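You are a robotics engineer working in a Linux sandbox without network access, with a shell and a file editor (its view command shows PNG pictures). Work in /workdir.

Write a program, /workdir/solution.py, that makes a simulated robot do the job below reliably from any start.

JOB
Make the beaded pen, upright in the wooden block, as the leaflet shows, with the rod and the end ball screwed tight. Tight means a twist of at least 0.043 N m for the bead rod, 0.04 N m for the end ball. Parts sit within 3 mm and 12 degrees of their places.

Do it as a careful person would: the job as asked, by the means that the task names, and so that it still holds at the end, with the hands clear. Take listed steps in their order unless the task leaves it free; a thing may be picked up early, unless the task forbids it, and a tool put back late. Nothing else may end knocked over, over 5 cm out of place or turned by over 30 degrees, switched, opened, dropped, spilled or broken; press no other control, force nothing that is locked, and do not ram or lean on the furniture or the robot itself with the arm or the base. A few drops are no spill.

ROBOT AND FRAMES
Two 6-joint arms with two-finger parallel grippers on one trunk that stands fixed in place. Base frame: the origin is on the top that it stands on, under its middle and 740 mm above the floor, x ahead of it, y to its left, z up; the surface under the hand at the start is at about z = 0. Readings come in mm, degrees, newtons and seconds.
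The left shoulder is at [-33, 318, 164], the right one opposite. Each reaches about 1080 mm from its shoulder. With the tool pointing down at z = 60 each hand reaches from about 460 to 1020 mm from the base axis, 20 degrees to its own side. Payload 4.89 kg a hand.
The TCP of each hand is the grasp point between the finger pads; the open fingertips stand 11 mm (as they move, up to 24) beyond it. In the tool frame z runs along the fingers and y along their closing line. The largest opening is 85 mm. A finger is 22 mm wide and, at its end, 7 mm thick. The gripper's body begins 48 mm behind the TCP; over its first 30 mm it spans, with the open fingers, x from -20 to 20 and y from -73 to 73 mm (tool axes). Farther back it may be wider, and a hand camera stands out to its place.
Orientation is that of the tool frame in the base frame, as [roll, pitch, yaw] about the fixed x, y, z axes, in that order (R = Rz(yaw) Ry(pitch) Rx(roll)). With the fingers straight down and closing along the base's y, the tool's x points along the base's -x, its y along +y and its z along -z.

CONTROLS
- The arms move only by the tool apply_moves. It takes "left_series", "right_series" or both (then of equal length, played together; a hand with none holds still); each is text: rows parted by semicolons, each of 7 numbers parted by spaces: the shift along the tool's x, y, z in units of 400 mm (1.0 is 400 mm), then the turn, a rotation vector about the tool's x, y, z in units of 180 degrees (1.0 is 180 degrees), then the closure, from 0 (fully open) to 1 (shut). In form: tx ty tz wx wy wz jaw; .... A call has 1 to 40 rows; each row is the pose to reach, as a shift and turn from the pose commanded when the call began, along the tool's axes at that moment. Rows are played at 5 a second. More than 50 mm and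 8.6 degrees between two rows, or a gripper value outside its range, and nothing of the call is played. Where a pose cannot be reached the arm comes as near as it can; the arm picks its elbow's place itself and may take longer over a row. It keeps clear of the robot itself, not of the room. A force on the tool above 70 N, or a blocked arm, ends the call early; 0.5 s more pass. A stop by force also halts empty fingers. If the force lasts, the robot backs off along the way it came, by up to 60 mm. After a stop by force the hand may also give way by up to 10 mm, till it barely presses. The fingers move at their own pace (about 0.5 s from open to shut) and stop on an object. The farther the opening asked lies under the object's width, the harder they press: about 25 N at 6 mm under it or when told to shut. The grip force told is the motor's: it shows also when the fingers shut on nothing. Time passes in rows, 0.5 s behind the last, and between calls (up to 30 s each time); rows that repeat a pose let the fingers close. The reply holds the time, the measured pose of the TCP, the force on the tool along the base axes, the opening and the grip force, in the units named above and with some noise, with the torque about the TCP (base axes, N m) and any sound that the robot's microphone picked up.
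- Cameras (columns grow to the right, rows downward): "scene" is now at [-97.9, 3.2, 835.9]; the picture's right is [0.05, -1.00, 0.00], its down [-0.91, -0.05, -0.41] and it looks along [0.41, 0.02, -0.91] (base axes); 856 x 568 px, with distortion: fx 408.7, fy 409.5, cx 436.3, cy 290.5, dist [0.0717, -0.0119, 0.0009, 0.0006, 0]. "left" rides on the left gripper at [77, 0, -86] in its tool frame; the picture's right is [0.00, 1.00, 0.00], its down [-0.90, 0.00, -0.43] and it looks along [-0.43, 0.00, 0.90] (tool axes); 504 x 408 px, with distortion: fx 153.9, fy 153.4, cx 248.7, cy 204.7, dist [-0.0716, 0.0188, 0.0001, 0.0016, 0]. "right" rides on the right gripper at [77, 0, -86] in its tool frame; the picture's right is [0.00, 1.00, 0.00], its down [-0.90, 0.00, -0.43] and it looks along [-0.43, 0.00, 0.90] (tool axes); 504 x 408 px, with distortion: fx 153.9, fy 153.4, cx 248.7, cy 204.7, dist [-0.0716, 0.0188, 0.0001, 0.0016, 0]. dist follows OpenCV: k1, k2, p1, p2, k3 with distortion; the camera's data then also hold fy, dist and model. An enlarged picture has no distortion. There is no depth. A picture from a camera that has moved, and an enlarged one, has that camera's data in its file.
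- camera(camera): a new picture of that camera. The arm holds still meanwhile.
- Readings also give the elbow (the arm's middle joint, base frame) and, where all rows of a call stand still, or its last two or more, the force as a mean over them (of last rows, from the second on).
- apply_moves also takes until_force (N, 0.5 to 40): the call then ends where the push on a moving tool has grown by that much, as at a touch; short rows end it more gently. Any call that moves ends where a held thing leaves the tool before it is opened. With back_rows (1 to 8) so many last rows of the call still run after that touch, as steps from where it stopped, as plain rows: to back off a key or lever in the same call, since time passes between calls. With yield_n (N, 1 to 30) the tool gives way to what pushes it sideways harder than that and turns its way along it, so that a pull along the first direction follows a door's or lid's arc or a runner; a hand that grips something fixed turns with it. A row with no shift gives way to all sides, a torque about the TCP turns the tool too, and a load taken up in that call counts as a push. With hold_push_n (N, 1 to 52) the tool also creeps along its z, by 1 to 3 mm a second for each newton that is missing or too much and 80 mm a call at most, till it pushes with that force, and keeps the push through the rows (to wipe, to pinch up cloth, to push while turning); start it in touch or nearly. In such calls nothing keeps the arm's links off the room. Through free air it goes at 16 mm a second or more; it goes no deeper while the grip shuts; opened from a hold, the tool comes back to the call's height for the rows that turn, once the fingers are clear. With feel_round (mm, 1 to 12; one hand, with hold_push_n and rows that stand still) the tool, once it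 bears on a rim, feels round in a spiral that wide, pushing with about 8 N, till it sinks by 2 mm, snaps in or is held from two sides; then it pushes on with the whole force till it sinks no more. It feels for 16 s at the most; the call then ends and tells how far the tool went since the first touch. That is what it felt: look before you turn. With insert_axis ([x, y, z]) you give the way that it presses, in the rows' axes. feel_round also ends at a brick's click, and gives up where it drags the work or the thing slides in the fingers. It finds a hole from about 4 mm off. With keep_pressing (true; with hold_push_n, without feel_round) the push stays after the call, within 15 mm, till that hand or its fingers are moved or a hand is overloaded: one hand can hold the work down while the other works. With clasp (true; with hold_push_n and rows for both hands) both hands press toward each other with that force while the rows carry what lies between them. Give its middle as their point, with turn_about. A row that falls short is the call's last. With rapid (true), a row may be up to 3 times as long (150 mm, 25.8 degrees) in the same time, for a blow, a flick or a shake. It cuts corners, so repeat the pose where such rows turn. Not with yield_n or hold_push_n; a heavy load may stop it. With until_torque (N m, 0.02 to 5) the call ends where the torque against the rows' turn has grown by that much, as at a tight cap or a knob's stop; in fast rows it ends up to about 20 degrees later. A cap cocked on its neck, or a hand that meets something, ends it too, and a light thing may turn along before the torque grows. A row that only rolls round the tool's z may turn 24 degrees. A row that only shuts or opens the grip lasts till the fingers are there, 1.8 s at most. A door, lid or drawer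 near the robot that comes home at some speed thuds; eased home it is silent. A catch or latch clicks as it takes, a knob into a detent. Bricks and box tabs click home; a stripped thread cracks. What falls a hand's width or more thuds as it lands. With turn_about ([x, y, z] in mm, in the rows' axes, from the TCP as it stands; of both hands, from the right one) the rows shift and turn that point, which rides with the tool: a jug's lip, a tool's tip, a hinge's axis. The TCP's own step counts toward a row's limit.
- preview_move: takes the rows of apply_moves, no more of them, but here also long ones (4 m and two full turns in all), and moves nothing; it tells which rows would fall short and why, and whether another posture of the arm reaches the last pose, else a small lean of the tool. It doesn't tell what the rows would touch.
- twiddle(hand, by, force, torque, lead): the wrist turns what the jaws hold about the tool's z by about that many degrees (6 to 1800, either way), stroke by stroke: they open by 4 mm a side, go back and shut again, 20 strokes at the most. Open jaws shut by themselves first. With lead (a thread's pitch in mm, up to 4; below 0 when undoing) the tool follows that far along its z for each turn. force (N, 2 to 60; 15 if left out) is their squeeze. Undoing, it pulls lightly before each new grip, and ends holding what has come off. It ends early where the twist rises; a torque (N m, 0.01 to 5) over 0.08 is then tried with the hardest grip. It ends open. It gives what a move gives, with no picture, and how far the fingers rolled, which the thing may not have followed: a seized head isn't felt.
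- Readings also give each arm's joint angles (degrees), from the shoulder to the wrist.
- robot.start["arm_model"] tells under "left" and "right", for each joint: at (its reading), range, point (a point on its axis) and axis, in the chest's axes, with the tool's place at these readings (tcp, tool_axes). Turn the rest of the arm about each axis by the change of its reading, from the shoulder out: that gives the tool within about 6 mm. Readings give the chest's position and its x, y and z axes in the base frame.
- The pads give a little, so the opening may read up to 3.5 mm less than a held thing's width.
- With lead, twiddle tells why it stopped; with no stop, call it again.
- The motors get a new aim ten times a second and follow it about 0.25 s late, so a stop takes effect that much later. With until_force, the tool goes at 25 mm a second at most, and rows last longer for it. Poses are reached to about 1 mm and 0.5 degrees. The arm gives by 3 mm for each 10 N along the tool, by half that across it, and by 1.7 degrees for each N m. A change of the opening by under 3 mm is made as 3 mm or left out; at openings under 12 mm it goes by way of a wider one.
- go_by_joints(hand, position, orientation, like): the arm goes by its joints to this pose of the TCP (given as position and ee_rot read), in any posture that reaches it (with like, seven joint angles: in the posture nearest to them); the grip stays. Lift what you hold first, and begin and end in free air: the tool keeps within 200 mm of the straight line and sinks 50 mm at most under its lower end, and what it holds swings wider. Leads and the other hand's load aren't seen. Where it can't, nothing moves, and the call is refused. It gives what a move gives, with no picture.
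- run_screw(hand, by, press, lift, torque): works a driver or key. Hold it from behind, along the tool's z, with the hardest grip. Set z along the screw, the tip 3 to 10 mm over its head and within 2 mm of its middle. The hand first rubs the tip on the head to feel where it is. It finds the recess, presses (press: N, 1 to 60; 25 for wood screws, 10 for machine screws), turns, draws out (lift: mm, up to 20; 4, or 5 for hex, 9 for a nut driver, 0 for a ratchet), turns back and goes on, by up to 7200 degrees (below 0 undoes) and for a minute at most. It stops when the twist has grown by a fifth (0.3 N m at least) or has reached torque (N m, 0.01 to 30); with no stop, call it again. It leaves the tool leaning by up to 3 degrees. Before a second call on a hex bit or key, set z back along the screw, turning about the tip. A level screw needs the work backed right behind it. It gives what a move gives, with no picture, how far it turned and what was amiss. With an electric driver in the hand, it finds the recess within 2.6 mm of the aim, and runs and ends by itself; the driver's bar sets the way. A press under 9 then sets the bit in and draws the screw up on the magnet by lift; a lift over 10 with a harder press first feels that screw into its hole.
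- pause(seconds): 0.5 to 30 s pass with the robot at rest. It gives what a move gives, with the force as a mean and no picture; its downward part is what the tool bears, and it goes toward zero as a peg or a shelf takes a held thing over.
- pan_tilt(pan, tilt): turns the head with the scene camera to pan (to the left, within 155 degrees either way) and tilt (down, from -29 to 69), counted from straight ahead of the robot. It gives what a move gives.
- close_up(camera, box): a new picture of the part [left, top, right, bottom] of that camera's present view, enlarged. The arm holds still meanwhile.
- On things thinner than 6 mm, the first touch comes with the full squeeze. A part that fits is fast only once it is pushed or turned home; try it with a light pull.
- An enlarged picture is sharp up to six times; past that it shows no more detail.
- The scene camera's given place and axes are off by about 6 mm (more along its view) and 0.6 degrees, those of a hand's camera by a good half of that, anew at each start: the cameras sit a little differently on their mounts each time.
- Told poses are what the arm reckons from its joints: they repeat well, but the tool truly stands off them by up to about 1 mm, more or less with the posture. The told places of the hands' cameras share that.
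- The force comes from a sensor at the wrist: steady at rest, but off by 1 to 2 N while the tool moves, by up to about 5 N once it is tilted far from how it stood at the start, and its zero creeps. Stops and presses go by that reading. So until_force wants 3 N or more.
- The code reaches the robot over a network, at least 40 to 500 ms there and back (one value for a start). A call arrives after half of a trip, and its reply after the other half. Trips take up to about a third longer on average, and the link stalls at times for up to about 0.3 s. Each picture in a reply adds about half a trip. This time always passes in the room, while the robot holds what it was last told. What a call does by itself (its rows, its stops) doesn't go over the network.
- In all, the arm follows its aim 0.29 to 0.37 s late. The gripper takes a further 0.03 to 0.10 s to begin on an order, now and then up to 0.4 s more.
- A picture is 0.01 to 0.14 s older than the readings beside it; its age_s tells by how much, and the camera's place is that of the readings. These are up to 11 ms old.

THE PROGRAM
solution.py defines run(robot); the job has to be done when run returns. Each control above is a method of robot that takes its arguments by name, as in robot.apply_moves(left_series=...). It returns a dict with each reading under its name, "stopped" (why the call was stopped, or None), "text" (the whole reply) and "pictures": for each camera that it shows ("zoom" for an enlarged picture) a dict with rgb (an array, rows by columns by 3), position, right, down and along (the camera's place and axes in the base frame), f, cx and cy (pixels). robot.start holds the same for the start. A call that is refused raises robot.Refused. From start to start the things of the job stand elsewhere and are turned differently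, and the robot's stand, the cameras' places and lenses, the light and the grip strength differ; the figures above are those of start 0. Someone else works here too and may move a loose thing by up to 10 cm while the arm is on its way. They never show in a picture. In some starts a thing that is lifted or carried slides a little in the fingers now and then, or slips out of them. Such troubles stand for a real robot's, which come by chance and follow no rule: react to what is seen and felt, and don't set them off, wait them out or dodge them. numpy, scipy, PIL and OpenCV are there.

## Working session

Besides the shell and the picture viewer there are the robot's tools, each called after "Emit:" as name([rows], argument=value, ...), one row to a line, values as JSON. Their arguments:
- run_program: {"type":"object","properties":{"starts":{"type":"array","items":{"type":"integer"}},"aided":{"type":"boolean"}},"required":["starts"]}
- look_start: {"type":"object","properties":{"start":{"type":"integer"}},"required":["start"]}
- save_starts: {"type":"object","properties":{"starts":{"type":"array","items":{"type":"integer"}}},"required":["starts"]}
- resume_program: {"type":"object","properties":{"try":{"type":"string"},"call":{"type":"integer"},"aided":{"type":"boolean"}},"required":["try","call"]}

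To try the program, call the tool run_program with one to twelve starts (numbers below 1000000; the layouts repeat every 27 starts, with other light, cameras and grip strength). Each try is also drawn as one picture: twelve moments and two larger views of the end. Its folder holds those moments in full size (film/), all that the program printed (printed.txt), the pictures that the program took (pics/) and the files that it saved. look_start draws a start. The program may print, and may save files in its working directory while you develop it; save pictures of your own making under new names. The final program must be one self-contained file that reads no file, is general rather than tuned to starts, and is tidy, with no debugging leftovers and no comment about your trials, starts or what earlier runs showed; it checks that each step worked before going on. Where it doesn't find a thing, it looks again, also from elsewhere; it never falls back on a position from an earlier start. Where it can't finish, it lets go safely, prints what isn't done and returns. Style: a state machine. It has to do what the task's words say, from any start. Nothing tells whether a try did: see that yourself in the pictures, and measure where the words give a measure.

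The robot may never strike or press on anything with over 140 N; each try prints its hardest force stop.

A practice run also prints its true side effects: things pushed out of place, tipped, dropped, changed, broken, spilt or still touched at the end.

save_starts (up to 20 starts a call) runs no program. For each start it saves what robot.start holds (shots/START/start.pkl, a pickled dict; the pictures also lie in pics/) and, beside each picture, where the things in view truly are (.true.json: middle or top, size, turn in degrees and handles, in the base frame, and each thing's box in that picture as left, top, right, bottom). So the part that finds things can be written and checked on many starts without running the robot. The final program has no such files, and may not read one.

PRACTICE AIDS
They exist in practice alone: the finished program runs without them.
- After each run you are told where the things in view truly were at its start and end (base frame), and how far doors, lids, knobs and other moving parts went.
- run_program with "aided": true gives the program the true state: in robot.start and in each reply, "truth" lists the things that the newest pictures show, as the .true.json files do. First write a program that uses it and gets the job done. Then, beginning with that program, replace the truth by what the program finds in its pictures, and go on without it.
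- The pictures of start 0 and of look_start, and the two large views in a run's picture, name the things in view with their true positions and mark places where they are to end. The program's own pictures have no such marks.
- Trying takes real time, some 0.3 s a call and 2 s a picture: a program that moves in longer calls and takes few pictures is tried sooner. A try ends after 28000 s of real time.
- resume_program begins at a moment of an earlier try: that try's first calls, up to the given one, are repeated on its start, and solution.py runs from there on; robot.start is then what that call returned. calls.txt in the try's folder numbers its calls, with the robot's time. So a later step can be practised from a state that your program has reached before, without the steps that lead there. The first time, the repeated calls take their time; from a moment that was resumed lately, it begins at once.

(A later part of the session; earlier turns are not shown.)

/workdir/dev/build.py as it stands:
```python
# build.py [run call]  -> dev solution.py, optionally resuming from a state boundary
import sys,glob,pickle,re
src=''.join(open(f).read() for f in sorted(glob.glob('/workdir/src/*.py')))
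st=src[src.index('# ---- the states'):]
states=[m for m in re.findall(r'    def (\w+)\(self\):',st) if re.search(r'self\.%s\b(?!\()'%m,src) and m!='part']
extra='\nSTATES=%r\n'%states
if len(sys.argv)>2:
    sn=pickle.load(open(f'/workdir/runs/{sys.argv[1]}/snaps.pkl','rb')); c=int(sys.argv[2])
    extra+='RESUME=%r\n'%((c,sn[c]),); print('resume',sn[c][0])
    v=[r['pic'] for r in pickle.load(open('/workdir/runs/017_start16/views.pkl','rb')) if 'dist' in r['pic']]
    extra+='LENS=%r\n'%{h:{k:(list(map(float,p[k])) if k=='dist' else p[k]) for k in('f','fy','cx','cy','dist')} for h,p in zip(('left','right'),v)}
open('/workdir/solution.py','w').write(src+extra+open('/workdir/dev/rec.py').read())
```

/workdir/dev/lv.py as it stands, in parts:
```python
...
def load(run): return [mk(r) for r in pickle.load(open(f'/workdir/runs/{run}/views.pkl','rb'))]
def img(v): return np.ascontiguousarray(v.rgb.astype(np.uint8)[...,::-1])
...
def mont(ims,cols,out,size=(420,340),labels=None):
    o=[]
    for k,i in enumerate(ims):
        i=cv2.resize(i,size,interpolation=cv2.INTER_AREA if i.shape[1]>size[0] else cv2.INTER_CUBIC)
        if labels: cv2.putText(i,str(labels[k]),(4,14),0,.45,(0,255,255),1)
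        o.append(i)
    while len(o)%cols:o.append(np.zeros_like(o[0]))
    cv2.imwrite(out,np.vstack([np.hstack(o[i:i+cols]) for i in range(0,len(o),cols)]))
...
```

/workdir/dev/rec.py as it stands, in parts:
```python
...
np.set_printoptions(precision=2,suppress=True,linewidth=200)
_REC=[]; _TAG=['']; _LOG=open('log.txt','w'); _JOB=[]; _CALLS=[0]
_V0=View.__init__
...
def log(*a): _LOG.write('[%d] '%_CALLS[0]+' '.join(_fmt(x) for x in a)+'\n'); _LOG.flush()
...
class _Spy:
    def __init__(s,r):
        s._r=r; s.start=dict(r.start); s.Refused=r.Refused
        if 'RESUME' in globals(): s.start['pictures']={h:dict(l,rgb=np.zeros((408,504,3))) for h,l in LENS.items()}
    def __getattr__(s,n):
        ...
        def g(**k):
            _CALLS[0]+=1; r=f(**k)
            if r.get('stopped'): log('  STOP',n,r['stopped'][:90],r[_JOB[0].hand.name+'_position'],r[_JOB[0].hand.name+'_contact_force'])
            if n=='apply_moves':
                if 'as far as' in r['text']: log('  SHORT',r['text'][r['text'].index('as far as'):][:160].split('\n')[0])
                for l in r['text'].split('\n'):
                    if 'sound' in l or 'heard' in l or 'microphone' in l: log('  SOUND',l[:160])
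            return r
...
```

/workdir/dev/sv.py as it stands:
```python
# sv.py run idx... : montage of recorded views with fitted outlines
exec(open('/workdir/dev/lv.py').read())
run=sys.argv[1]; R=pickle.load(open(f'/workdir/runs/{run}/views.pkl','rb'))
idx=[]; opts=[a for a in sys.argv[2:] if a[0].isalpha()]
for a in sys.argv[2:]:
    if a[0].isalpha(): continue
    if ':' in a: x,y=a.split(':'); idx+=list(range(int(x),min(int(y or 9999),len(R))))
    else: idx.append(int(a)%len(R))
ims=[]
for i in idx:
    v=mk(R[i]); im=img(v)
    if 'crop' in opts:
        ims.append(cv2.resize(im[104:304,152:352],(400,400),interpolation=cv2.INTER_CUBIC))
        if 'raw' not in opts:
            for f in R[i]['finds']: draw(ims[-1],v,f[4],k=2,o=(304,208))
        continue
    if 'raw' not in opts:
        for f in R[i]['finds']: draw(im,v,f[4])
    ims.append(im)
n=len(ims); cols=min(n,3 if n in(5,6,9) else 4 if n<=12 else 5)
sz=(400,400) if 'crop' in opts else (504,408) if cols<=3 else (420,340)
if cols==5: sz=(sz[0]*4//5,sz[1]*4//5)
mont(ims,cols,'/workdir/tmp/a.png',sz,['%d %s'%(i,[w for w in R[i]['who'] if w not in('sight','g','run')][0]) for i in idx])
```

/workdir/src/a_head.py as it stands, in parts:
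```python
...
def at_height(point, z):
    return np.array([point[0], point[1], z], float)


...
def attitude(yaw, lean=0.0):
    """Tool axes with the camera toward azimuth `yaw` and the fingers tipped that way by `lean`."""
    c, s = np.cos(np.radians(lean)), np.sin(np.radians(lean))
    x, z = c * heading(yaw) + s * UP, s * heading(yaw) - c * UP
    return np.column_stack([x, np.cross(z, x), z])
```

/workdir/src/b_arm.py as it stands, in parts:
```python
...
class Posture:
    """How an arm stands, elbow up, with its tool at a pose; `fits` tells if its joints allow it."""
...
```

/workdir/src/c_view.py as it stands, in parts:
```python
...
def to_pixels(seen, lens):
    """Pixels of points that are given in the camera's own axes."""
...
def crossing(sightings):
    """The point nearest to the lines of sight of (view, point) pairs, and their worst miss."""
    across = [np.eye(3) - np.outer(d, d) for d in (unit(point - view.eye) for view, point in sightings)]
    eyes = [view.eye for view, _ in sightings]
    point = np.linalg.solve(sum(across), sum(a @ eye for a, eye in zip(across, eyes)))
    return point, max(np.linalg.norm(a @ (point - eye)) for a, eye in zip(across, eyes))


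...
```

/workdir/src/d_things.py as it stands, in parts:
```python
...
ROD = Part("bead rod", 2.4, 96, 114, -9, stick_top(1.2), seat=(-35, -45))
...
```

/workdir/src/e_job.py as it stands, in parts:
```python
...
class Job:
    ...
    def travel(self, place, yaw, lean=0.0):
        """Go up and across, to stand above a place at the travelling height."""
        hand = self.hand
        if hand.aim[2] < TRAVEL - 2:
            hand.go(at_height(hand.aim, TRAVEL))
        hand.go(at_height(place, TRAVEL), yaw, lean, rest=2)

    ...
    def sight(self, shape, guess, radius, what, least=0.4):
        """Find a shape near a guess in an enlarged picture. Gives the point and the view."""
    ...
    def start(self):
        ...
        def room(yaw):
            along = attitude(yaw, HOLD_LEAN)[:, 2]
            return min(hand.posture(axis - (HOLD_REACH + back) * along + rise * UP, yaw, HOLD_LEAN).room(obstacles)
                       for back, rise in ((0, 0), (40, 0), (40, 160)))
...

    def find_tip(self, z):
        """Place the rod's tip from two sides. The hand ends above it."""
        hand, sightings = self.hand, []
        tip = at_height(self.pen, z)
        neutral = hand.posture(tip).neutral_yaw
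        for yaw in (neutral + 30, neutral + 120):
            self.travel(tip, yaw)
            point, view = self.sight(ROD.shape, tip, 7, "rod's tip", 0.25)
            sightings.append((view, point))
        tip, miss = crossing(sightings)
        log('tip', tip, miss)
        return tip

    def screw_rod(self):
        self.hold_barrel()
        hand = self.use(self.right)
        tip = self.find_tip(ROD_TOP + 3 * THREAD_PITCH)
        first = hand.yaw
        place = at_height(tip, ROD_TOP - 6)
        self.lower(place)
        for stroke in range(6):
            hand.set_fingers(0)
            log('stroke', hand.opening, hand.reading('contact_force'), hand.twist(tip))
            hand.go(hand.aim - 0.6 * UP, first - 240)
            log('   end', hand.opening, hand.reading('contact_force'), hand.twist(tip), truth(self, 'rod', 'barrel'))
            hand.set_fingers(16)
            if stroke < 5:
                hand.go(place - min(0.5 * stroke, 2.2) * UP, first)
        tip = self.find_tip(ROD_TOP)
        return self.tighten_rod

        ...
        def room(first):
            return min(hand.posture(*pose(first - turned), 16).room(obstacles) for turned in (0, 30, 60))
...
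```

View /workdir/runs/024_start16/film.png

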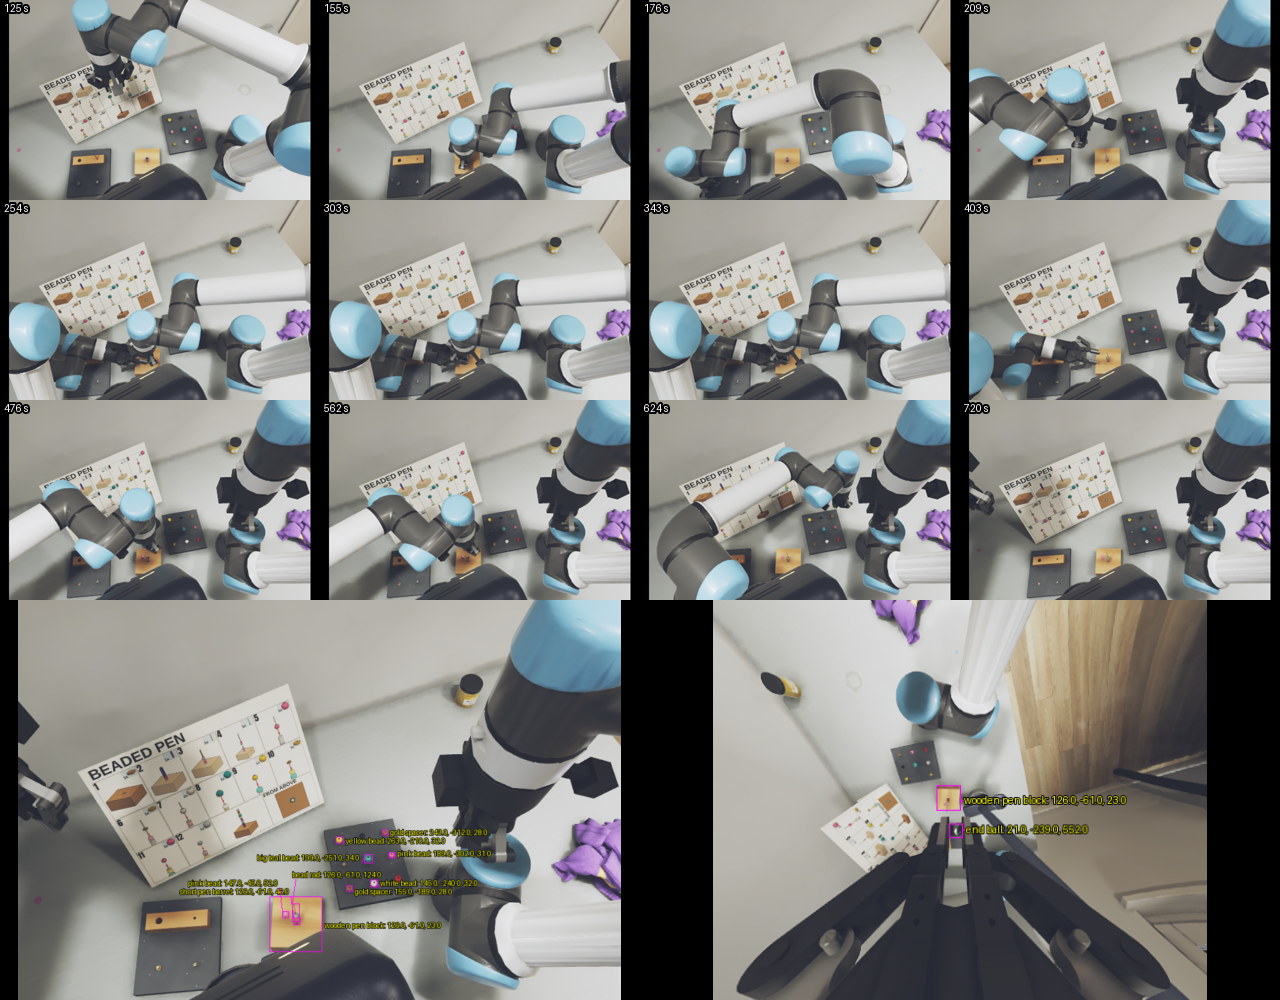

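```bash
cd /workdir && python3 - <<'E'
s=open('src/e_job.py').read()
a=s.index('    def find_tip(self, z):'); b=s.index('    def screw_rod(self):')
s=s[:a]+'''    def find_tip(self, z):
        """Place the rod's tip from both sides of the hand that holds the barrel. The hand ends above it."""
        tip, sightings = at_height(self.pen, z), []
        for side, radius in ((-1, 7), (1, 3)):
            self.travel(tip, self.left.yaw + side * 90)
            tip, view = self.sight(ROD.shape, tip, radius, "rod's tip", 0.25)
            sightings.append((view, tip))
        tip, miss = crossing(sightings)
        log('tip', tip, miss)
        return tip

'''+s[b:]
open('src/e_job.py','w').write(s)
r=open('dev/rec.py').read()
r=r.replace('''            if r.get('stopped'): log(''','''            for t in r.get('truth') or []:
                key=t['name']; c=np.array(t['centre']); L=_SEEN.setdefault(key,[])
                if len(L) and min(np.linalg.norm(c[:2]-o[:2]) for o in L)>8 and c[2]<60 and min(np.linalg.norm(c[:2]-np.array(r.get(h+'_position',[9e3]*3))[:2]) for h in('left','right'))>25: log('  MOVED',key,L[-1],c,t['yaw'],t['tilt']); L.append(c)
                elif not len(L): L.append(c)
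            if r.get('stopped'): log(''')
r=r.replace("_REC=[];","_SEEN={}; _REC=[];")
r=r.replace("        s._r=r; s.start=dict(r.start)","        for t in r.start.get('truth') or []: _SEEN.setdefault(t['name'],[]).append(np.array(t['centre']))\n        s._r=r; s.start=dict(r.start)")
open('dev/rec.py','w').write(r)
E
python3 dev/build.py
```

```text
(no output)
```

Emit:
run_program(starts=[0,2], aided=true)

```text
start 0: the program crashed; ended at 488 s after 234 calls; force stops 0; side effects: bp pink is still touched; picture: runs/025_start0/film.png
truly, at the start (base frame, mm): wooden pen block middle [232.0, -26.0, 23.0], turned -94.0 degrees; short pen barrel middle [322.0, 233.0, 54.0], turned -91.0 degrees; brass ink cartridge middle [322.0, 163.0, 57.0], turned -91.0 degrees; pink bead middle [244.0, -161.0, 31.0], turned -72.0 degrees; gold spacer middle [328.0, -244.0, 28.0], turned -72.0 degrees; white bead middle [208.0, -228.0, 32.0], turned -72.0 degrees; big teal bead middle [260.0, -211.0, 34.0], turned -72.0 degrees; yellow bead middle [297.0, -145.0, 32.0], turned -72.0 degrees; gold spacer middle [192.0, -178.0, 28.0], turned -72.0 degrees; pink bead middle [276.0, -260.0, 31.0], turned -72.0 degrees; bead rod middle [237.0, 234.0, 66.0], turned -91.0 degrees; end ball middle [237.0, 164.0, 32.0], turned -91.0 degrees; beaded pen leaflet middle [557.0, -8.0, 133.0], turned -92.0 degrees; black bead middle [313.0, -194.0, 31.0], turned -72.0 degrees; mica tub middle [615.0, -620.0, 35.0], turned -74.0 degrees; bead board middle [260.0, -211.0, 16.0], turned -72.0 degrees
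truly, at the end (base frame, mm): wooden pen block middle [233.0, -26.0, 23.0], turned -94.0 degrees; short pen barrel middle [233.0, -26.0, 46.0], turned -92.0 degrees; pink bead middle [242.0, -30.0, 192.0], turned -65.0 degrees; gold spacer middle [328.0, -244.0, 28.0], turned -72.0 degrees; white bead middle [208.0, -228.0, 32.0], turned -72.0 degrees; big teal bead middle [260.0, -211.0, 34.0], turned -72.0 degrees; yellow bead middle [297.0, -145.0, 32.0], turned -72.0 degrees; gold spacer middle [192.0, -178.0, 28.0], turned -72.0 degrees; pink bead middle [276.0, -260.0, 31.0], turned -72.0 degrees; bead rod middle [233.0, -26.0, 124.0], turned -101.0 degrees; end ball middle [237.0, 164.0, 32.0], turned -91.0 degrees; black bead middle [313.0, -194.0, 31.0], turned -72.0 degrees; bead board middle [260.0, -211.0, 16.0], turned -72.0 degrees; pen parts board middle [282.0, 198.0, 24.0], turned -91.0 degrees; red bead middle [224.0, -277.0, 32.0], turned -72.0 degrees; beaded pen leaflet middle [557.0, -8.0, 133.0], turned -92.0 degrees
barrel: in place
cartridge: in place
bead rod: in place
Traceback (most recent call last):
  File "solution.py", line 1048, in run
    try: _run(_Spy(robot))
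         ~~~~^^^^^^^^^^^^^
  File "solution.py", line 977, in run
    state = state()
  File "solution.py", line 1037, in g
    _SNAPS[_CALLS[0]]=(f.__name__,_snap(self)); return f(self)
                                                       ~^^^^^^
  File "solution.py", line 907, in thread_bead
    tip, view = self.sight(ROD.shape, tip, radius, "rod's tip", 0.2)
                ~~~~~~~~~~^^^^^^^^^^^^^^^^^^^^^^^^^^^^^^^^^^^^^^^^^^
  File "solution.py", line 640, in sight
    raise Trouble(f"the {what} is not where it should be")
<run_path>.Trouble: the rod's tip is not where it should be

start 2: the program crashed; ended at 50 s after 25 calls; force stops 0; side effects: none; picture: runs/025_start2/film.png
truly, at the start (base frame, mm): wooden pen block middle [171.0, -177.0, 23.0], turned -95.0 degrees; short pen barrel middle [284.0, 81.0, 54.0], turned -65.0 degrees; brass ink cartridge middle [314.0, 18.0, 57.0], turned -65.0 degrees; pink bead middle [229.0, -292.0, 31.0], turned -85.0 degrees; gold spacer middle [294.0, -390.0, 28.0], turned -85.0 degrees; white bead middle [179.0, -349.0, 32.0], turned -85.0 degrees; big teal bead middle [234.0, -344.0, 34.0], turned -85.0 degrees; yellow bead middle [284.0, -287.0, 32.0], turned -85.0 degrees; gold spacer middle [175.0, -297.0, 28.0], turned -85.0 degrees; pink bead middle [239.0, -395.0, 31.0], turned -85.0 degrees; bead rod middle [207.0, 45.0, 66.0], turned -65.0 degrees; end ball middle [236.0, -19.0, 32.0], turned -65.0 degrees; beaded pen leaflet middle [510.0, -111.0, 133.0], turned -87.0 degrees; pen parts board middle [262.0, 32.0, 24.0], turned -65.0 degrees; purple t-shirt middle [51.0, -840.0, 28.0], its own corners (two of the hem, then the upper outer ends) [[33.0, -903.0, 2.0], [120.0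, -874.0, 2.0], [147.0, -844.0, 1.0], [-31.0, -884.0, 1.0]], the middle of its top edge [72.0, -740.0, 2.0], 20% lying open; mica tub middle [565.0, -770.0, 35.0], turned -74.0 degrees
truly, at the end (base frame, mm): wooden pen block middle [171.0, -177.0, 23.0], turned -95.0 degrees; short pen barrel middle [284.0, 81.0, 54.0], turned -65.0 degrees; brass ink cartridge middle [314.0, 18.0, 57.0], turned -65.0 degrees; pink bead middle [229.0, -292.0, 31.0], turned -85.0 degrees; gold spacer middle [294.0, -390.0, 28.0], turned -85.0 degrees; white bead middle [179.0, -349.0, 32.0], turned -85.0 degrees; big teal bead middle [234.0, -344.0, 34.0], turned -85.0 degrees; yellow bead middle [284.0, -287.0, 32.0], turned -85.0 degrees; gold spacer middle [175.0, -297.0, 28.0], turned -85.0 degrees; pink bead middle [239.0, -395.0, 31.0], turned -85.0 degrees; bead rod middle [207.0, 45.0, 66.0], turned -65.0 degrees; end ball middle [236.0, -19.0, 32.0], turned -65.0 degrees
Traceback (most recent call last):
  File "solution.py", line 1048, in run
    try: _run(_Spy(robot))
         ~~~~^^^^^^^^^^^^^
  File "solution.py", line 977, in run
    state = state()
  File "solution.py", line 695, in start
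    self.calibrate(self.right)
    ~~~~~~~~~~~~~~^^^^^^^^^^^^
  File "solution.py", line 645, in calibrate
    self.use(hand)
    ~~~~~~~~^^^^^^
  File "solution.py", line 571, in use
    self.park(self.other(hand))
    ~~~~~~~~~^^^^^^^^^^^^^^^^^^
  File "solution.py", line 565, in park
    hand.go([20, side * 240, 570], 180 - side * 70)
    ~~~~~~~^^^^^^^^^^^^^^^^^^^^^^^^^^^^^^^^^^^^^^^^
  File "solution.py", line 210, in go
    raise Trouble(f"the {self.name} hand did not arrive ({self.readings['stopped'] or 'it fell short'})")
<run_path>.Trouble: the left hand did not arrive (stopped in row 3 (left hand): the arm was blocked (forearm on something outside); the commanded pose is now the measured one)
```

```bash
cd /workdir && grep -v 'board\|tint\|turn' runs/025_start0/log.txt | cut -c1-200 | tail -62; python3 dev/sv.py 025_start0 -1 -2 -3 -4 -5 -6
```

```text
[94] == locate 172.7
[97] layout {'block': (array([231., -27.,   0.]), 85.0), 'parts': (array([279., 195.,   0.]), np.float64(270.0)), 'beads': (array([ 261., -213.,    0.]), np.float64(107.5))}
[97] == pick 177.7
[98] grip 243.5 0 30.0
[100] pick bead rod [237.39 232.78 114.  ] [3.39 2.78 0.  ] 0.623 #35
[102] pick bead rod [237.43 232.83 114.  ] [0.04 0.06 0.  ] 0.801 #36
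[105] gripped 2.4 18.5 [0.1 0.  0.7]
[107] == set_rod 197.7
[108] grip 228.2 0 30.0
[112] sight barrel [233.21 -25.67  81.  ] [2.21 1.33 0.  ] 0.66 #39
[113] sight rod's cap [237.2  -20.52 127.82] [-0.65 -0.39  0.  ] 0.706 #40
[116]   STOP apply_moves stopped in row 17 (right hand): the force on the tool changed by as much as was asked; the [233.4, -24.9, 165.7] [-0.3, -0.1, 0.9]
[116] seat True [ 0.09 -0.07  0.58] [-0.3 -0.1  0.9]
[119] sight rod's tip [232.43 -26.26 174.25] [-0.77 -0.59  0.  ] 0.643 #41
[119] == screw_rod 218.0
[123] hold 245 [-40, -25, -11, 6, 24, 42, 62, 81, 52, -1000]
[128] sight barrel [234.32 -23.41  46.  ] [1.11 2.26 0.  ] 0.747 #42
[131] holds 12.5 24.8 [ 0.9  2.1 -1.8]
[135] sight rod's tip [232.32 -25.91 174.25] [-0.89 -0.24  0.  ] 0.695 #45
[138] sight rod's tip [232.18 -26.   174.25] [-0.14 -0.08 -0.  ] 0.833 #46
[138] tip [232.25 -25.96 174.34] 0.0673
[140] stroke 2.4 [0.1 0.3 1. ] 0.0602
[142]    end 2.4 [-0.6  1.3  0.5] 0.0404 [('short pe', [232.0, -26.0, 46.0], -93.0, 0), ('bead rod', [232.0, -26.0, 126.0], 18.0, 0)]
[146] stroke 2.4 [-0.2 -0.3  0.5] 0.02
[148]    end 2.4 [0.3 0.3 0.1] 0.0299 [('short pe', [232.0, -26.0, 46.0], -93.0, 0), ('bead rod', [232.0, -26.0, 125.0], 145.0, 0)]
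[152] stroke 2.4 [0.2 0.4 0.2] 0.00017
[154]    end 2.4 [-0.3  0.8 -0.1] 0.03 [('short pe', [232.0, -26.0, 46.0], -93.0, 0), ('bead rod', [232.0, -26.0, 125.0], -80.0, 0)]
[158] stroke 2.4 [-0.1  0.6  0.3] 0.01
[160]    end 2.4 [0.3 0.3 0.1] 0.05 [('short pe', [232.0, -26.0, 46.0], -93.0, 0), ('bead rod', [232.0, -26.0, 124.0], 55.0, 0)]
[164] stroke 2.4 [0.4 0.2 0.3] 0.0201
[166]    end 2.4 [-0.6  0.   0. ] 0.0399 [('short pe', [233.0, -26.0, 46.0], -93.0, 0), ('bead rod', [232.0, -26.0, 124.0], -77.0, 0)]
[170] stroke 2.4 [-0.5  0.4  0.3] 0.0202
[172]    end 2.4 [-0.8 -0.3  0. ] 0.0201 [('short pe', [233.0, -26.0, 46.0], -93.0, 0), ('bead rod', [232.0, -26.0, 124.0], -77.0, 0)]
[176] sight rod's tip [232.41 -26.35 172.  ] [-0.79 -0.68  0.  ] 0.797 #47
[179] sight rod's tip [231.75 -26.28 172.  ] [-0.66  0.07  0.  ] 0.826 #48
[179] tip [232.09 -26.32 172.59] 0.104
[179] == tighten_rod 391.0
[180] sight rod's cap [232.07 -26.59  96.  ] [-1.13 -0.92  0.  ] 0.621 #49
[180] tighten 280 [-23, -14, -6, -6, -6, -6, -6, -6, -6, -6, -6, -6, -6, -6, -14]
[184] cap 12.0 [-1.1 -0.8  0.2] -0.0243
[197]    open 0.0534
[205] == locate 444.9
[207] layout {'block': (array([231., -27.,   0.]), 85.0), 'parts': (array([282., 198.,   0.]), np.float64(270.0)), 'beads': (array([ 261., -210.,    0.]), np.float64(287.5))}
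[209] stock (-52, -55) gold spacer 0.845 [ 192.59 -177.37   28.  ] #52
[210] stock (-52, 0) pink bead 0.848 [ 244.69 -160.85   31.  ] #53
[211] stock (-52, 55) yellow bead 0.877 [ 297.44 -143.87   32.  ] #54
[212] stock (0, -55) white bead 0.882 [ 208.49 -227.46   32.  ] #55
[213] stock (0, 0) teal bead 0.74 [ 260.74 -210.24   34.  ] #56
[214] stock (0, 55) pink bead 0 [ 313.21 -193.88   31.  ] #57
[215] stock (52, -55) pink bead 0 [ 224.27 -277.93   31.  ] #58
[216] stock (52, 0) pink bead 0.826 [ 276.84 -260.23   31.  ] #59
[217] stock (52, 55) gold spacer 0.721 [ 329.38 -243.02   28.  ] #60
[217] == pick 453.4
[218] grip 120.3 0 30.0
[220] pick pink bead [ 245.97 -161.32   31.  ] [ 1.28 -0.47  0.  ] 0.762 #61
[222] pick pink bead [ 245.17 -161.32   31.  ] [-0.79  0.    0.  ] 0.711 #62
[225] gripped 12.0 24.7 [-0.1  0.1  0.2]
[227] == thread_bead 478.1
[228] grip 127.2 0 30.0
[232] sight rod's tip [241.68 -29.17 172.  ] [10.68 -2.17  0.  ] 0.299 #65
[232] held [-0.69  0.03 17.3 ] [-0.61  0.54 17.3 ] 0.509
[234] sight rod's tip [241.8  -32.21 172.  ] [ 0.12 -3.04  0.  ] 0.153 #66
```

View /workdir/tmp/a.png

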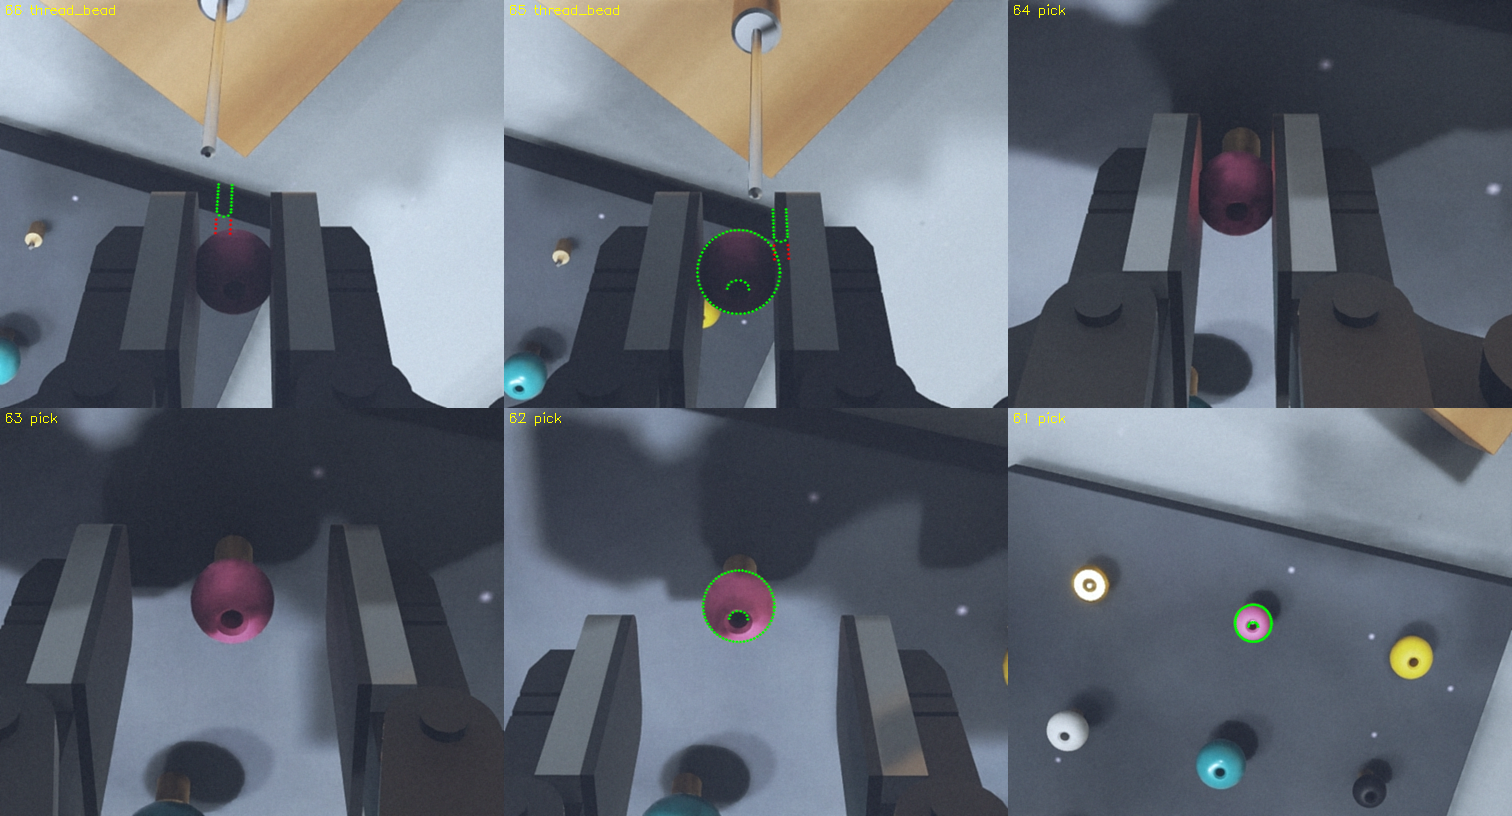

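View /workdir/runs/025_start2/film.png

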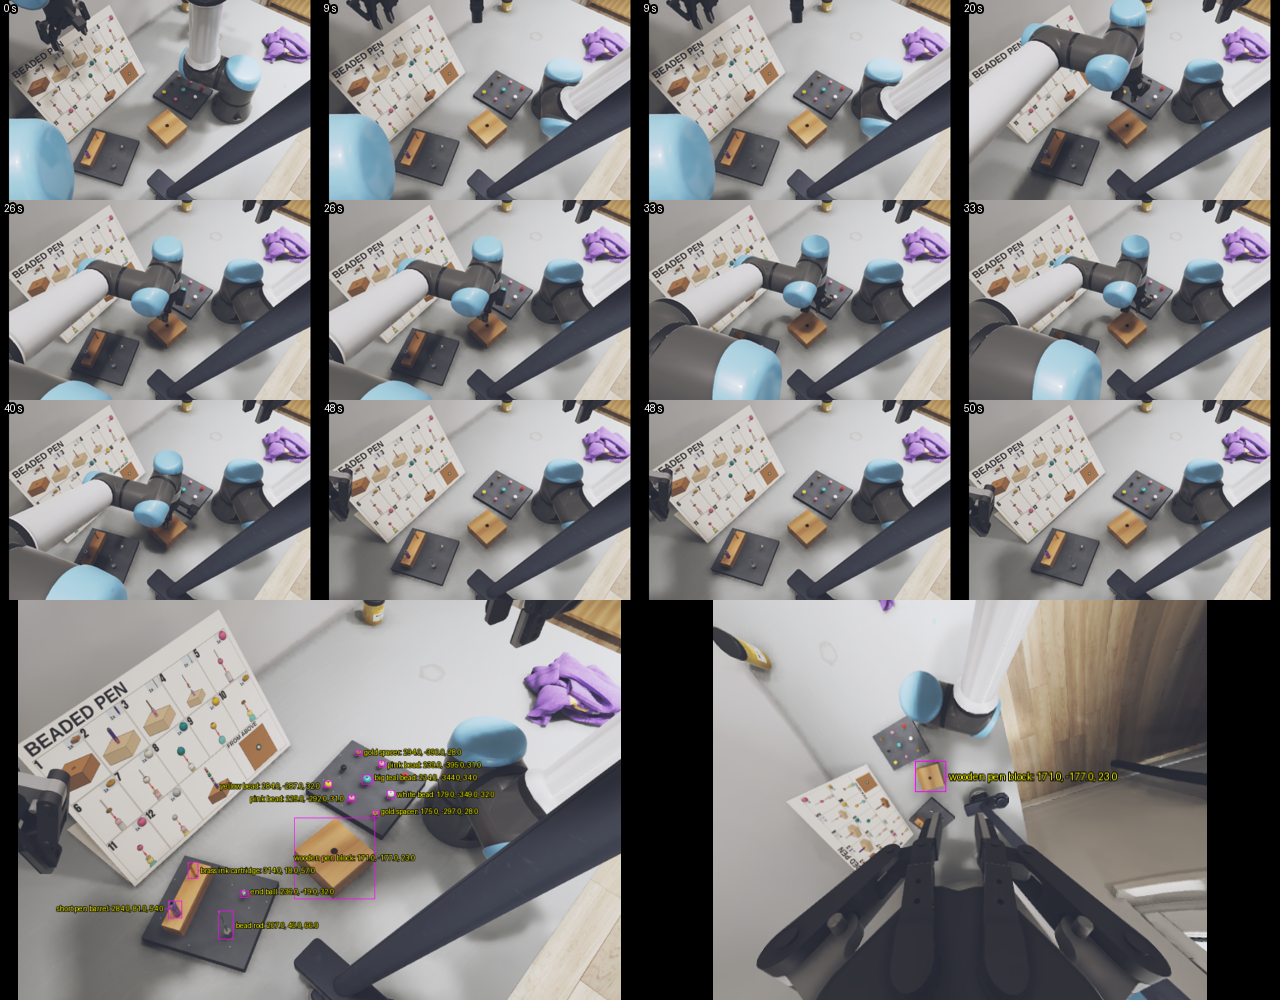

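```bash
cd /workdir && tail -4 runs/025_start2/log.txt | cut -c1-260; ls shots shots/2 shots/2/pics; python3 - <<'E'
exec(open('/workdir/dev/lv.py').read())
base=np.array([60,420,164.])
import inspect
for p,y in (([200,170,520],135),([110,205,545],122),([65,222,557],116),([20,240,570],110)):
    P=Posture(base,np.array(p,float),attitude(y),30)
    print(p,P.fits,P.neutral_yaw,'elbow',P.limb[0],P.limb[np.argmax(P.limb[:,1])],'wrist',P.limb[-1])
ims=[cv2.imread(f) for f in sorted(glob.glob('shots/2/pics/*.png'))]
ims+=[img(v) for v in load('025_start2')[:1]]
mont(ims,2,'tmp/a.png',(760,560))
E
```

```text
[20] sight block's hole [ 171.25 -177.22   46.  ] [-0.02 -0.14  0.  ] 0.724 #6
[22] sight block's hole [ 170.88 -176.92   46.  ] [-0.4  0.2  0. ] 0.88 #7
[22] calibration left [  -0.29   -2.87   -2.17    0.03    0.19   -0.11  171.2  -177.16] 0.127
[25]   STOP apply_moves stopped in row 3 (left hand): the arm was blocked (forearm on something outside); the comm [167.6, 183.2, 529.2] [-0.9, -0.4, 0.4]
shots:
0
1
10
11
12
13
14
15
16
17
18
19
2
3
4
5
6
7
8
9

shots/2:
pics
start.pkl

shots/2/pics:
000_left.json
000_left.png
000_left.true.json
000_right.json
000_right.png
000_right.true.json
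000_scene.json
000_scene.png
000_scene.true.json
[200, 170, 520] True 147.13154432710252 elbow [-169.88  389.95  550.49   58.  ] [-88.48 515.94 550.49  42.  ] wrist [188.73 336.82 762.    42.  ]
[110, 205, 545] True 140.4688406729403 elbow [-204.41  443.72  528.21   58.  ] [-108.93  559.41  528.21   42.  ] wrist [118.16 372.   787.    42.  ]
[65, 222, 557] True 134.0213435565495 elbow [-208.08  481.54  521.03   58.  ] [-100.21  585.78  521.03   42.  ] wrist [ 91.86 387.03 799.    42.  ]
[20, 240, 570] True 124.08306512629586 elbow [-195.21  529.51  518.97   58.  ] [-70.97 613.57 518.97  42.  ] wrist [ 74.94 397.92 812.    42.  ]
```

View /workdir/tmp/a.png

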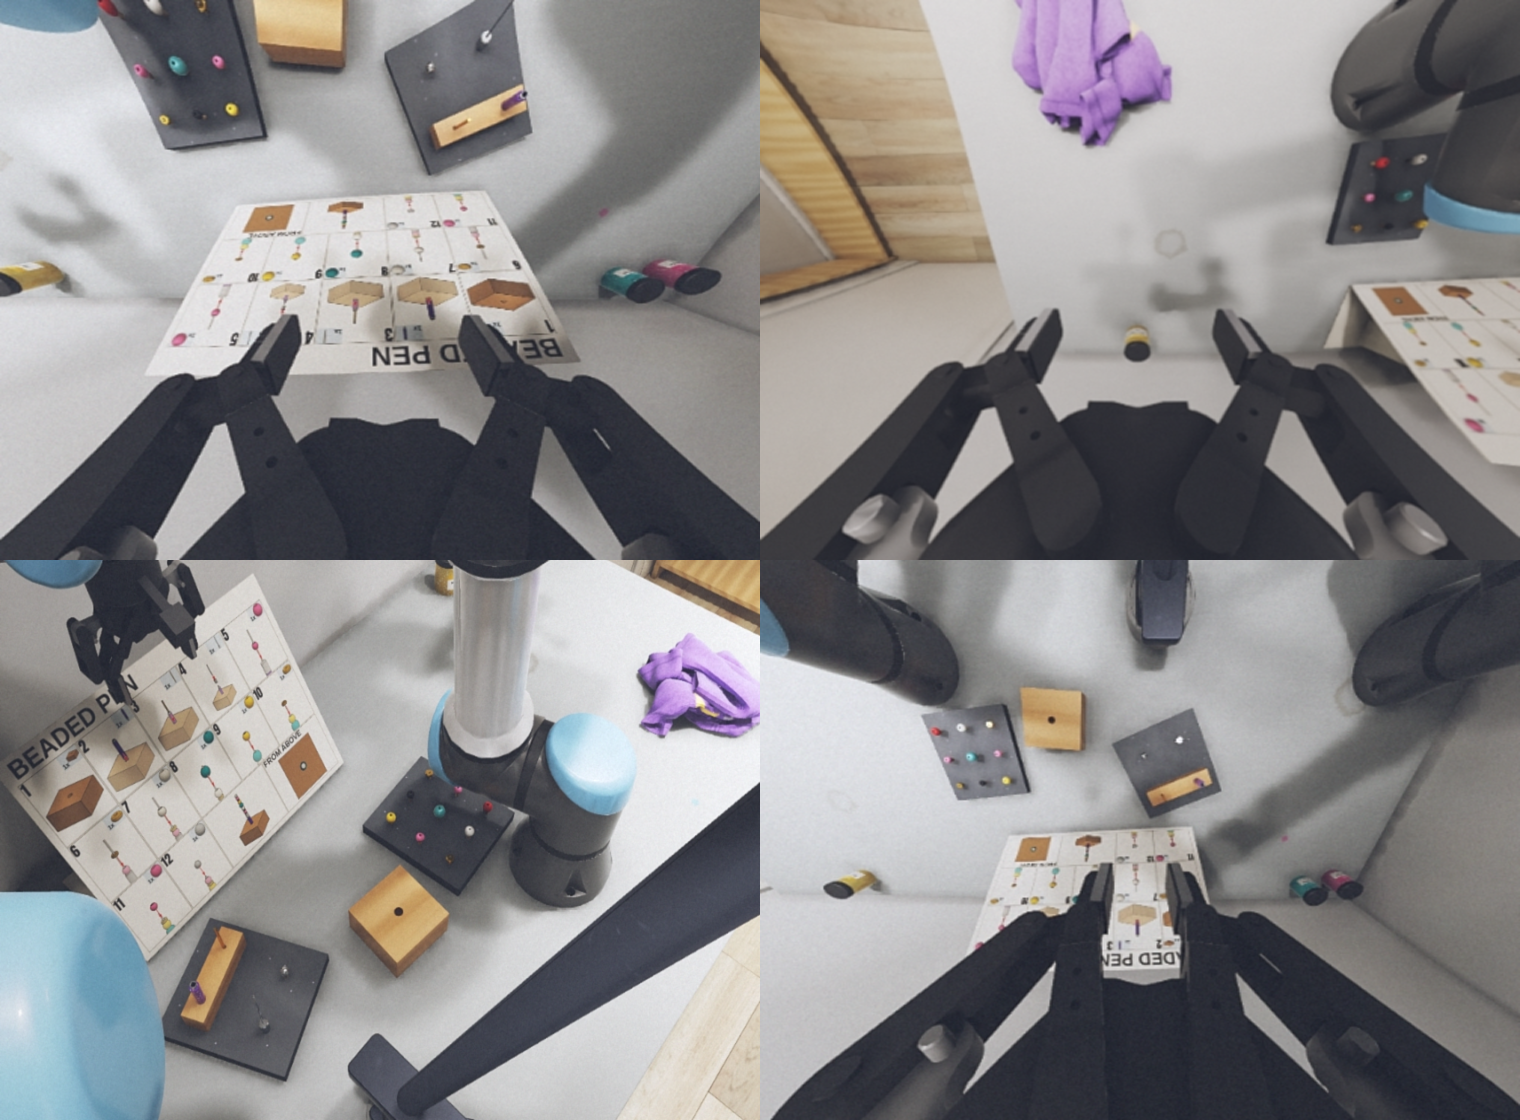

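```bash
cd /workdir && python3 - <<'E'
import json,glob,numpy as np
for s in range(20):
    T={}
    for f in glob.glob(f'shots/{s}/pics/*.true.json'):
        d=json.load(open(f)); d=d if isinstance(d,list) else d.get('things',d)
        for t in d: T.setdefault(t['name'],[]).append(t)
    g=lambda n:[tuple(int(x) for x in t['centre'][:2]) for t in T.get(n,[])]
    print(s,'tub',sorted(set(g('mica tub'))),'block',g('wooden pen block')[:1],'leaf',g('beaded pen leaflet')[:1],'parts',g('pen parts board')[:1],'beads',g('bead board')[:1])
E
cat > solution.py <<'E'
import numpy as np, pickle
def run(robot):
    out=[]
    for pan,tilt in ((0,0),(60,0),(120,0),(155,20),(-60,0),(-125,10),(90,45),(140,50),(-100,45)):
        robot.pan_tilt(pan=pan,tilt=tilt)
        out.append(robot.camera(camera='scene')['pictures']['scene'])
    pickle.dump(out,open('room.pkl','wb'))
E
```

```text
0 tub [(615, -620)] block [(232, -26)] leaf [(557, -8)] parts [] beads [(260, -211)]
1 tub [(565, -620)] block [(194, 31)] leaf [(518, -34)] parts [] beads []
2 tub [(565, -770)] block [(171, -177)] leaf [(510, -111)] parts [(262, 32)] beads []
3 tub [(665, -570)] block [(282, 22)] leaf [(590, 67)] parts [(341, 262)] beads []
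4 tub [(665, -570)] block [(281, 18)] leaf [(617, 88)] parts [(355, 253)] beads []
5 tub [(615, -720)] block [(252, -99)] leaf [(552, -93)] parts [(267, 107)] beads []
6 tub [(615, -670)] block [(227, -49)] leaf [(542, -53)] parts [] beads []
7 tub [] block [(265, 52)] leaf [(578, -28)] parts [(322, 243)] beads []
8 tub [(615, -720)] block [(233, -80)] leaf [(543, -144)] parts [(288, 87)] beads []
9 tub [(565, -720)] block [(166, -103)] leaf [(475, -112)] parts [(225, 111)] beads []
10 tub [(665, -620)] block [(284, 22)] leaf [(610, 69)] parts [(345, 194)] beads []
11 tub [(615, -670)] block [(239, -89)] leaf [(565, 85)] parts [] beads []
12 tub [(565, -620)] block [(165, -7)] leaf [(495, -85)] parts [] beads [(241, -219)]
13 tub [(515, -670)] block [(156, -40)] leaf [(457, -64)] parts [] beads [(241, -200)]
14 tub [(665, -570)] block [(302, 36)] leaf [(597, -66)] parts [(354, 240)] beads []
15 tub [] block [(216, -62)] leaf [(542, 19)] parts [(294, 145)] beads [(311, -252)]
16 tub [(515, -670)] block [(128, -57)] leaf [(441, 1)] parts [(181, 170)] beads []
17 tub [(615, -620)] block [(234, -19)] leaf [(561, -87)] parts [(296, 214)] beads []
18 tub [(565, -670)] block [(205, -47)] leaf [(493, -37)] parts [] beads [(251, -252)]
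19 tub [(665, -720)] block [(297, -113)] leaf [(600, -52)] parts [(327, 107)] beads []
```

Emit:
run_program(starts=[2], aided=true)

```text
start 2: the program crashed; ended at 0 s after 1 calls; force stops 0; side effects: none; picture: runs/026_start2/film.png
truly, at the start (base frame, mm): wooden pen block middle [171.0, -177.0, 23.0], turned -95.0 degrees; short pen barrel middle [284.0, 81.0, 54.0], turned -65.0 degrees; brass ink cartridge middle [314.0, 18.0, 57.0], turned -65.0 degrees; pink bead middle [229.0, -292.0, 31.0], turned -85.0 degrees; gold spacer middle [294.0, -390.0, 28.0], turned -85.0 degrees; white bead middle [179.0, -349.0, 32.0], turned -85.0 degrees; big teal bead middle [234.0, -344.0, 34.0], turned -85.0 degrees; yellow bead middle [284.0, -287.0, 32.0], turned -85.0 degrees; gold spacer middle [175.0, -297.0, 28.0], turned -85.0 degrees; pink bead middle [239.0, -395.0, 31.0], turned -85.0 degrees; bead rod middle [207.0, 45.0, 66.0], turned -65.0 degrees; end ball middle [236.0, -19.0, 32.0], turned -65.0 degrees; beaded pen leaflet middle [510.0, -111.0, 133.0], turned -87.0 degrees; pen parts board middle [262.0, 32.0, 24.0], turned -65.0 degrees; purple t-shirt middle [51.0, -840.0, 28.0], its own corners (two of the hem, then the upper outer ends) [[33.0, -903.0, 2.0], [120.0, -874.0, 2.0], [147.0, -844.0, 1.0], [-31.0, -884.0, 1.0]], the middle of its top edge [72.0, -740.0, 2.0], 20% lying open; mica tub middle [565.0, -770.0, 35.0], turned -74.0 degrees
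truly, at the end (base frame, mm): wooden pen block middle [171.0, -177.0, 23.0], turned -95.0 degrees; short pen barrel middle [284.0, 81.0, 54.0], turned -65.0 degrees; brass ink cartridge middle [314.0, 18.0, 57.0], turned -65.0 degrees; pink bead middle [229.0, -292.0, 31.0], turned -85.0 degrees; gold spacer middle [294.0, -390.0, 28.0], turned -85.0 degrees; white bead middle [179.0, -349.0, 32.0], turned -85.0 degrees; big teal bead middle [234.0, -344.0, 34.0], turned -85.0 degrees; yellow bead middle [284.0, -287.0, 32.0], turned -85.0 degrees; gold spacer middle [175.0, -297.0, 28.0], turned -85.0 degrees; pink bead middle [239.0, -395.0, 31.0], turned -85.0 degrees; bead rod middle [207.0, 45.0, 66.0], turned -65.0 degrees; end ball middle [236.0, -19.0, 32.0], turned -65.0 degrees; beaded pen leaflet middle [510.0, -111.0, 133.0], turned -87.0 degrees; pen parts board middle [262.0, 32.0, 24.0], turned -65.0 degrees; purple t-shirt middle [51.0, -840.0, 28.0], its own corners (two of the hem, then the upper outer ends) [[33.0, -903.0, 2.0], [120.0, -874.0, 2.0], [147.0, -844.0, 1.0], [-31.0, -884.0, 1.0]], the middle of its top edge [72.0, -740.0, 2.0], 20% lying open; mica tub middle [565.0, -770.0, 35.0], turned -74.0 degrees
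Traceback (most recent call last):
  File "solution.py", line 5, in run
    robot.pan_tilt(pan=pan,tilt=tilt)
    ~~~~~~~~~~~~~~^^^^^^^^^^^^^^^^^^^
Refused: no such method
```

```bash
cd /workdir && python3 - <<'E'
exec(open('/workdir/dev/lv.py').read())
import os
d=sorted(glob.glob('runs/*'),key=os.path.getmtime)[-1]; print(d)
R=pickle.load(open(d+'/room.pkl','rb')); ims=[]
for p in R:
    im=np.ascontiguousarray(p['rgb'][...,::-1]); A=np.column_stack([p[k] for k in('right','down','along')])
    for y,col in ((520,(0,0,255)),(570,(0,255,0)),(620,(255,0,0))):
        P=np.array([[x,y,0] for x in range(-300,620,25)],float); S=(P-p['position'])@A; S=S[(S[:,2]>50)&(np.abs(S[:,:2]).max(1)<1.2*S[:,2])]
        for q in to_pixels(S,p): cv2.circle(im,tuple(int(v) for v in q),2,col,-1)
    ims.append(im)
mont(ims,3,'tmp/a.png',(570,378))
E
```

```text
runs/026_start2Traceback (most recent call last):
  File "<stdin>", line 4, in <module>
FileNotFoundError: [Errno 2] No such file or directory: 'runs/026_start2/room.pkl'
```

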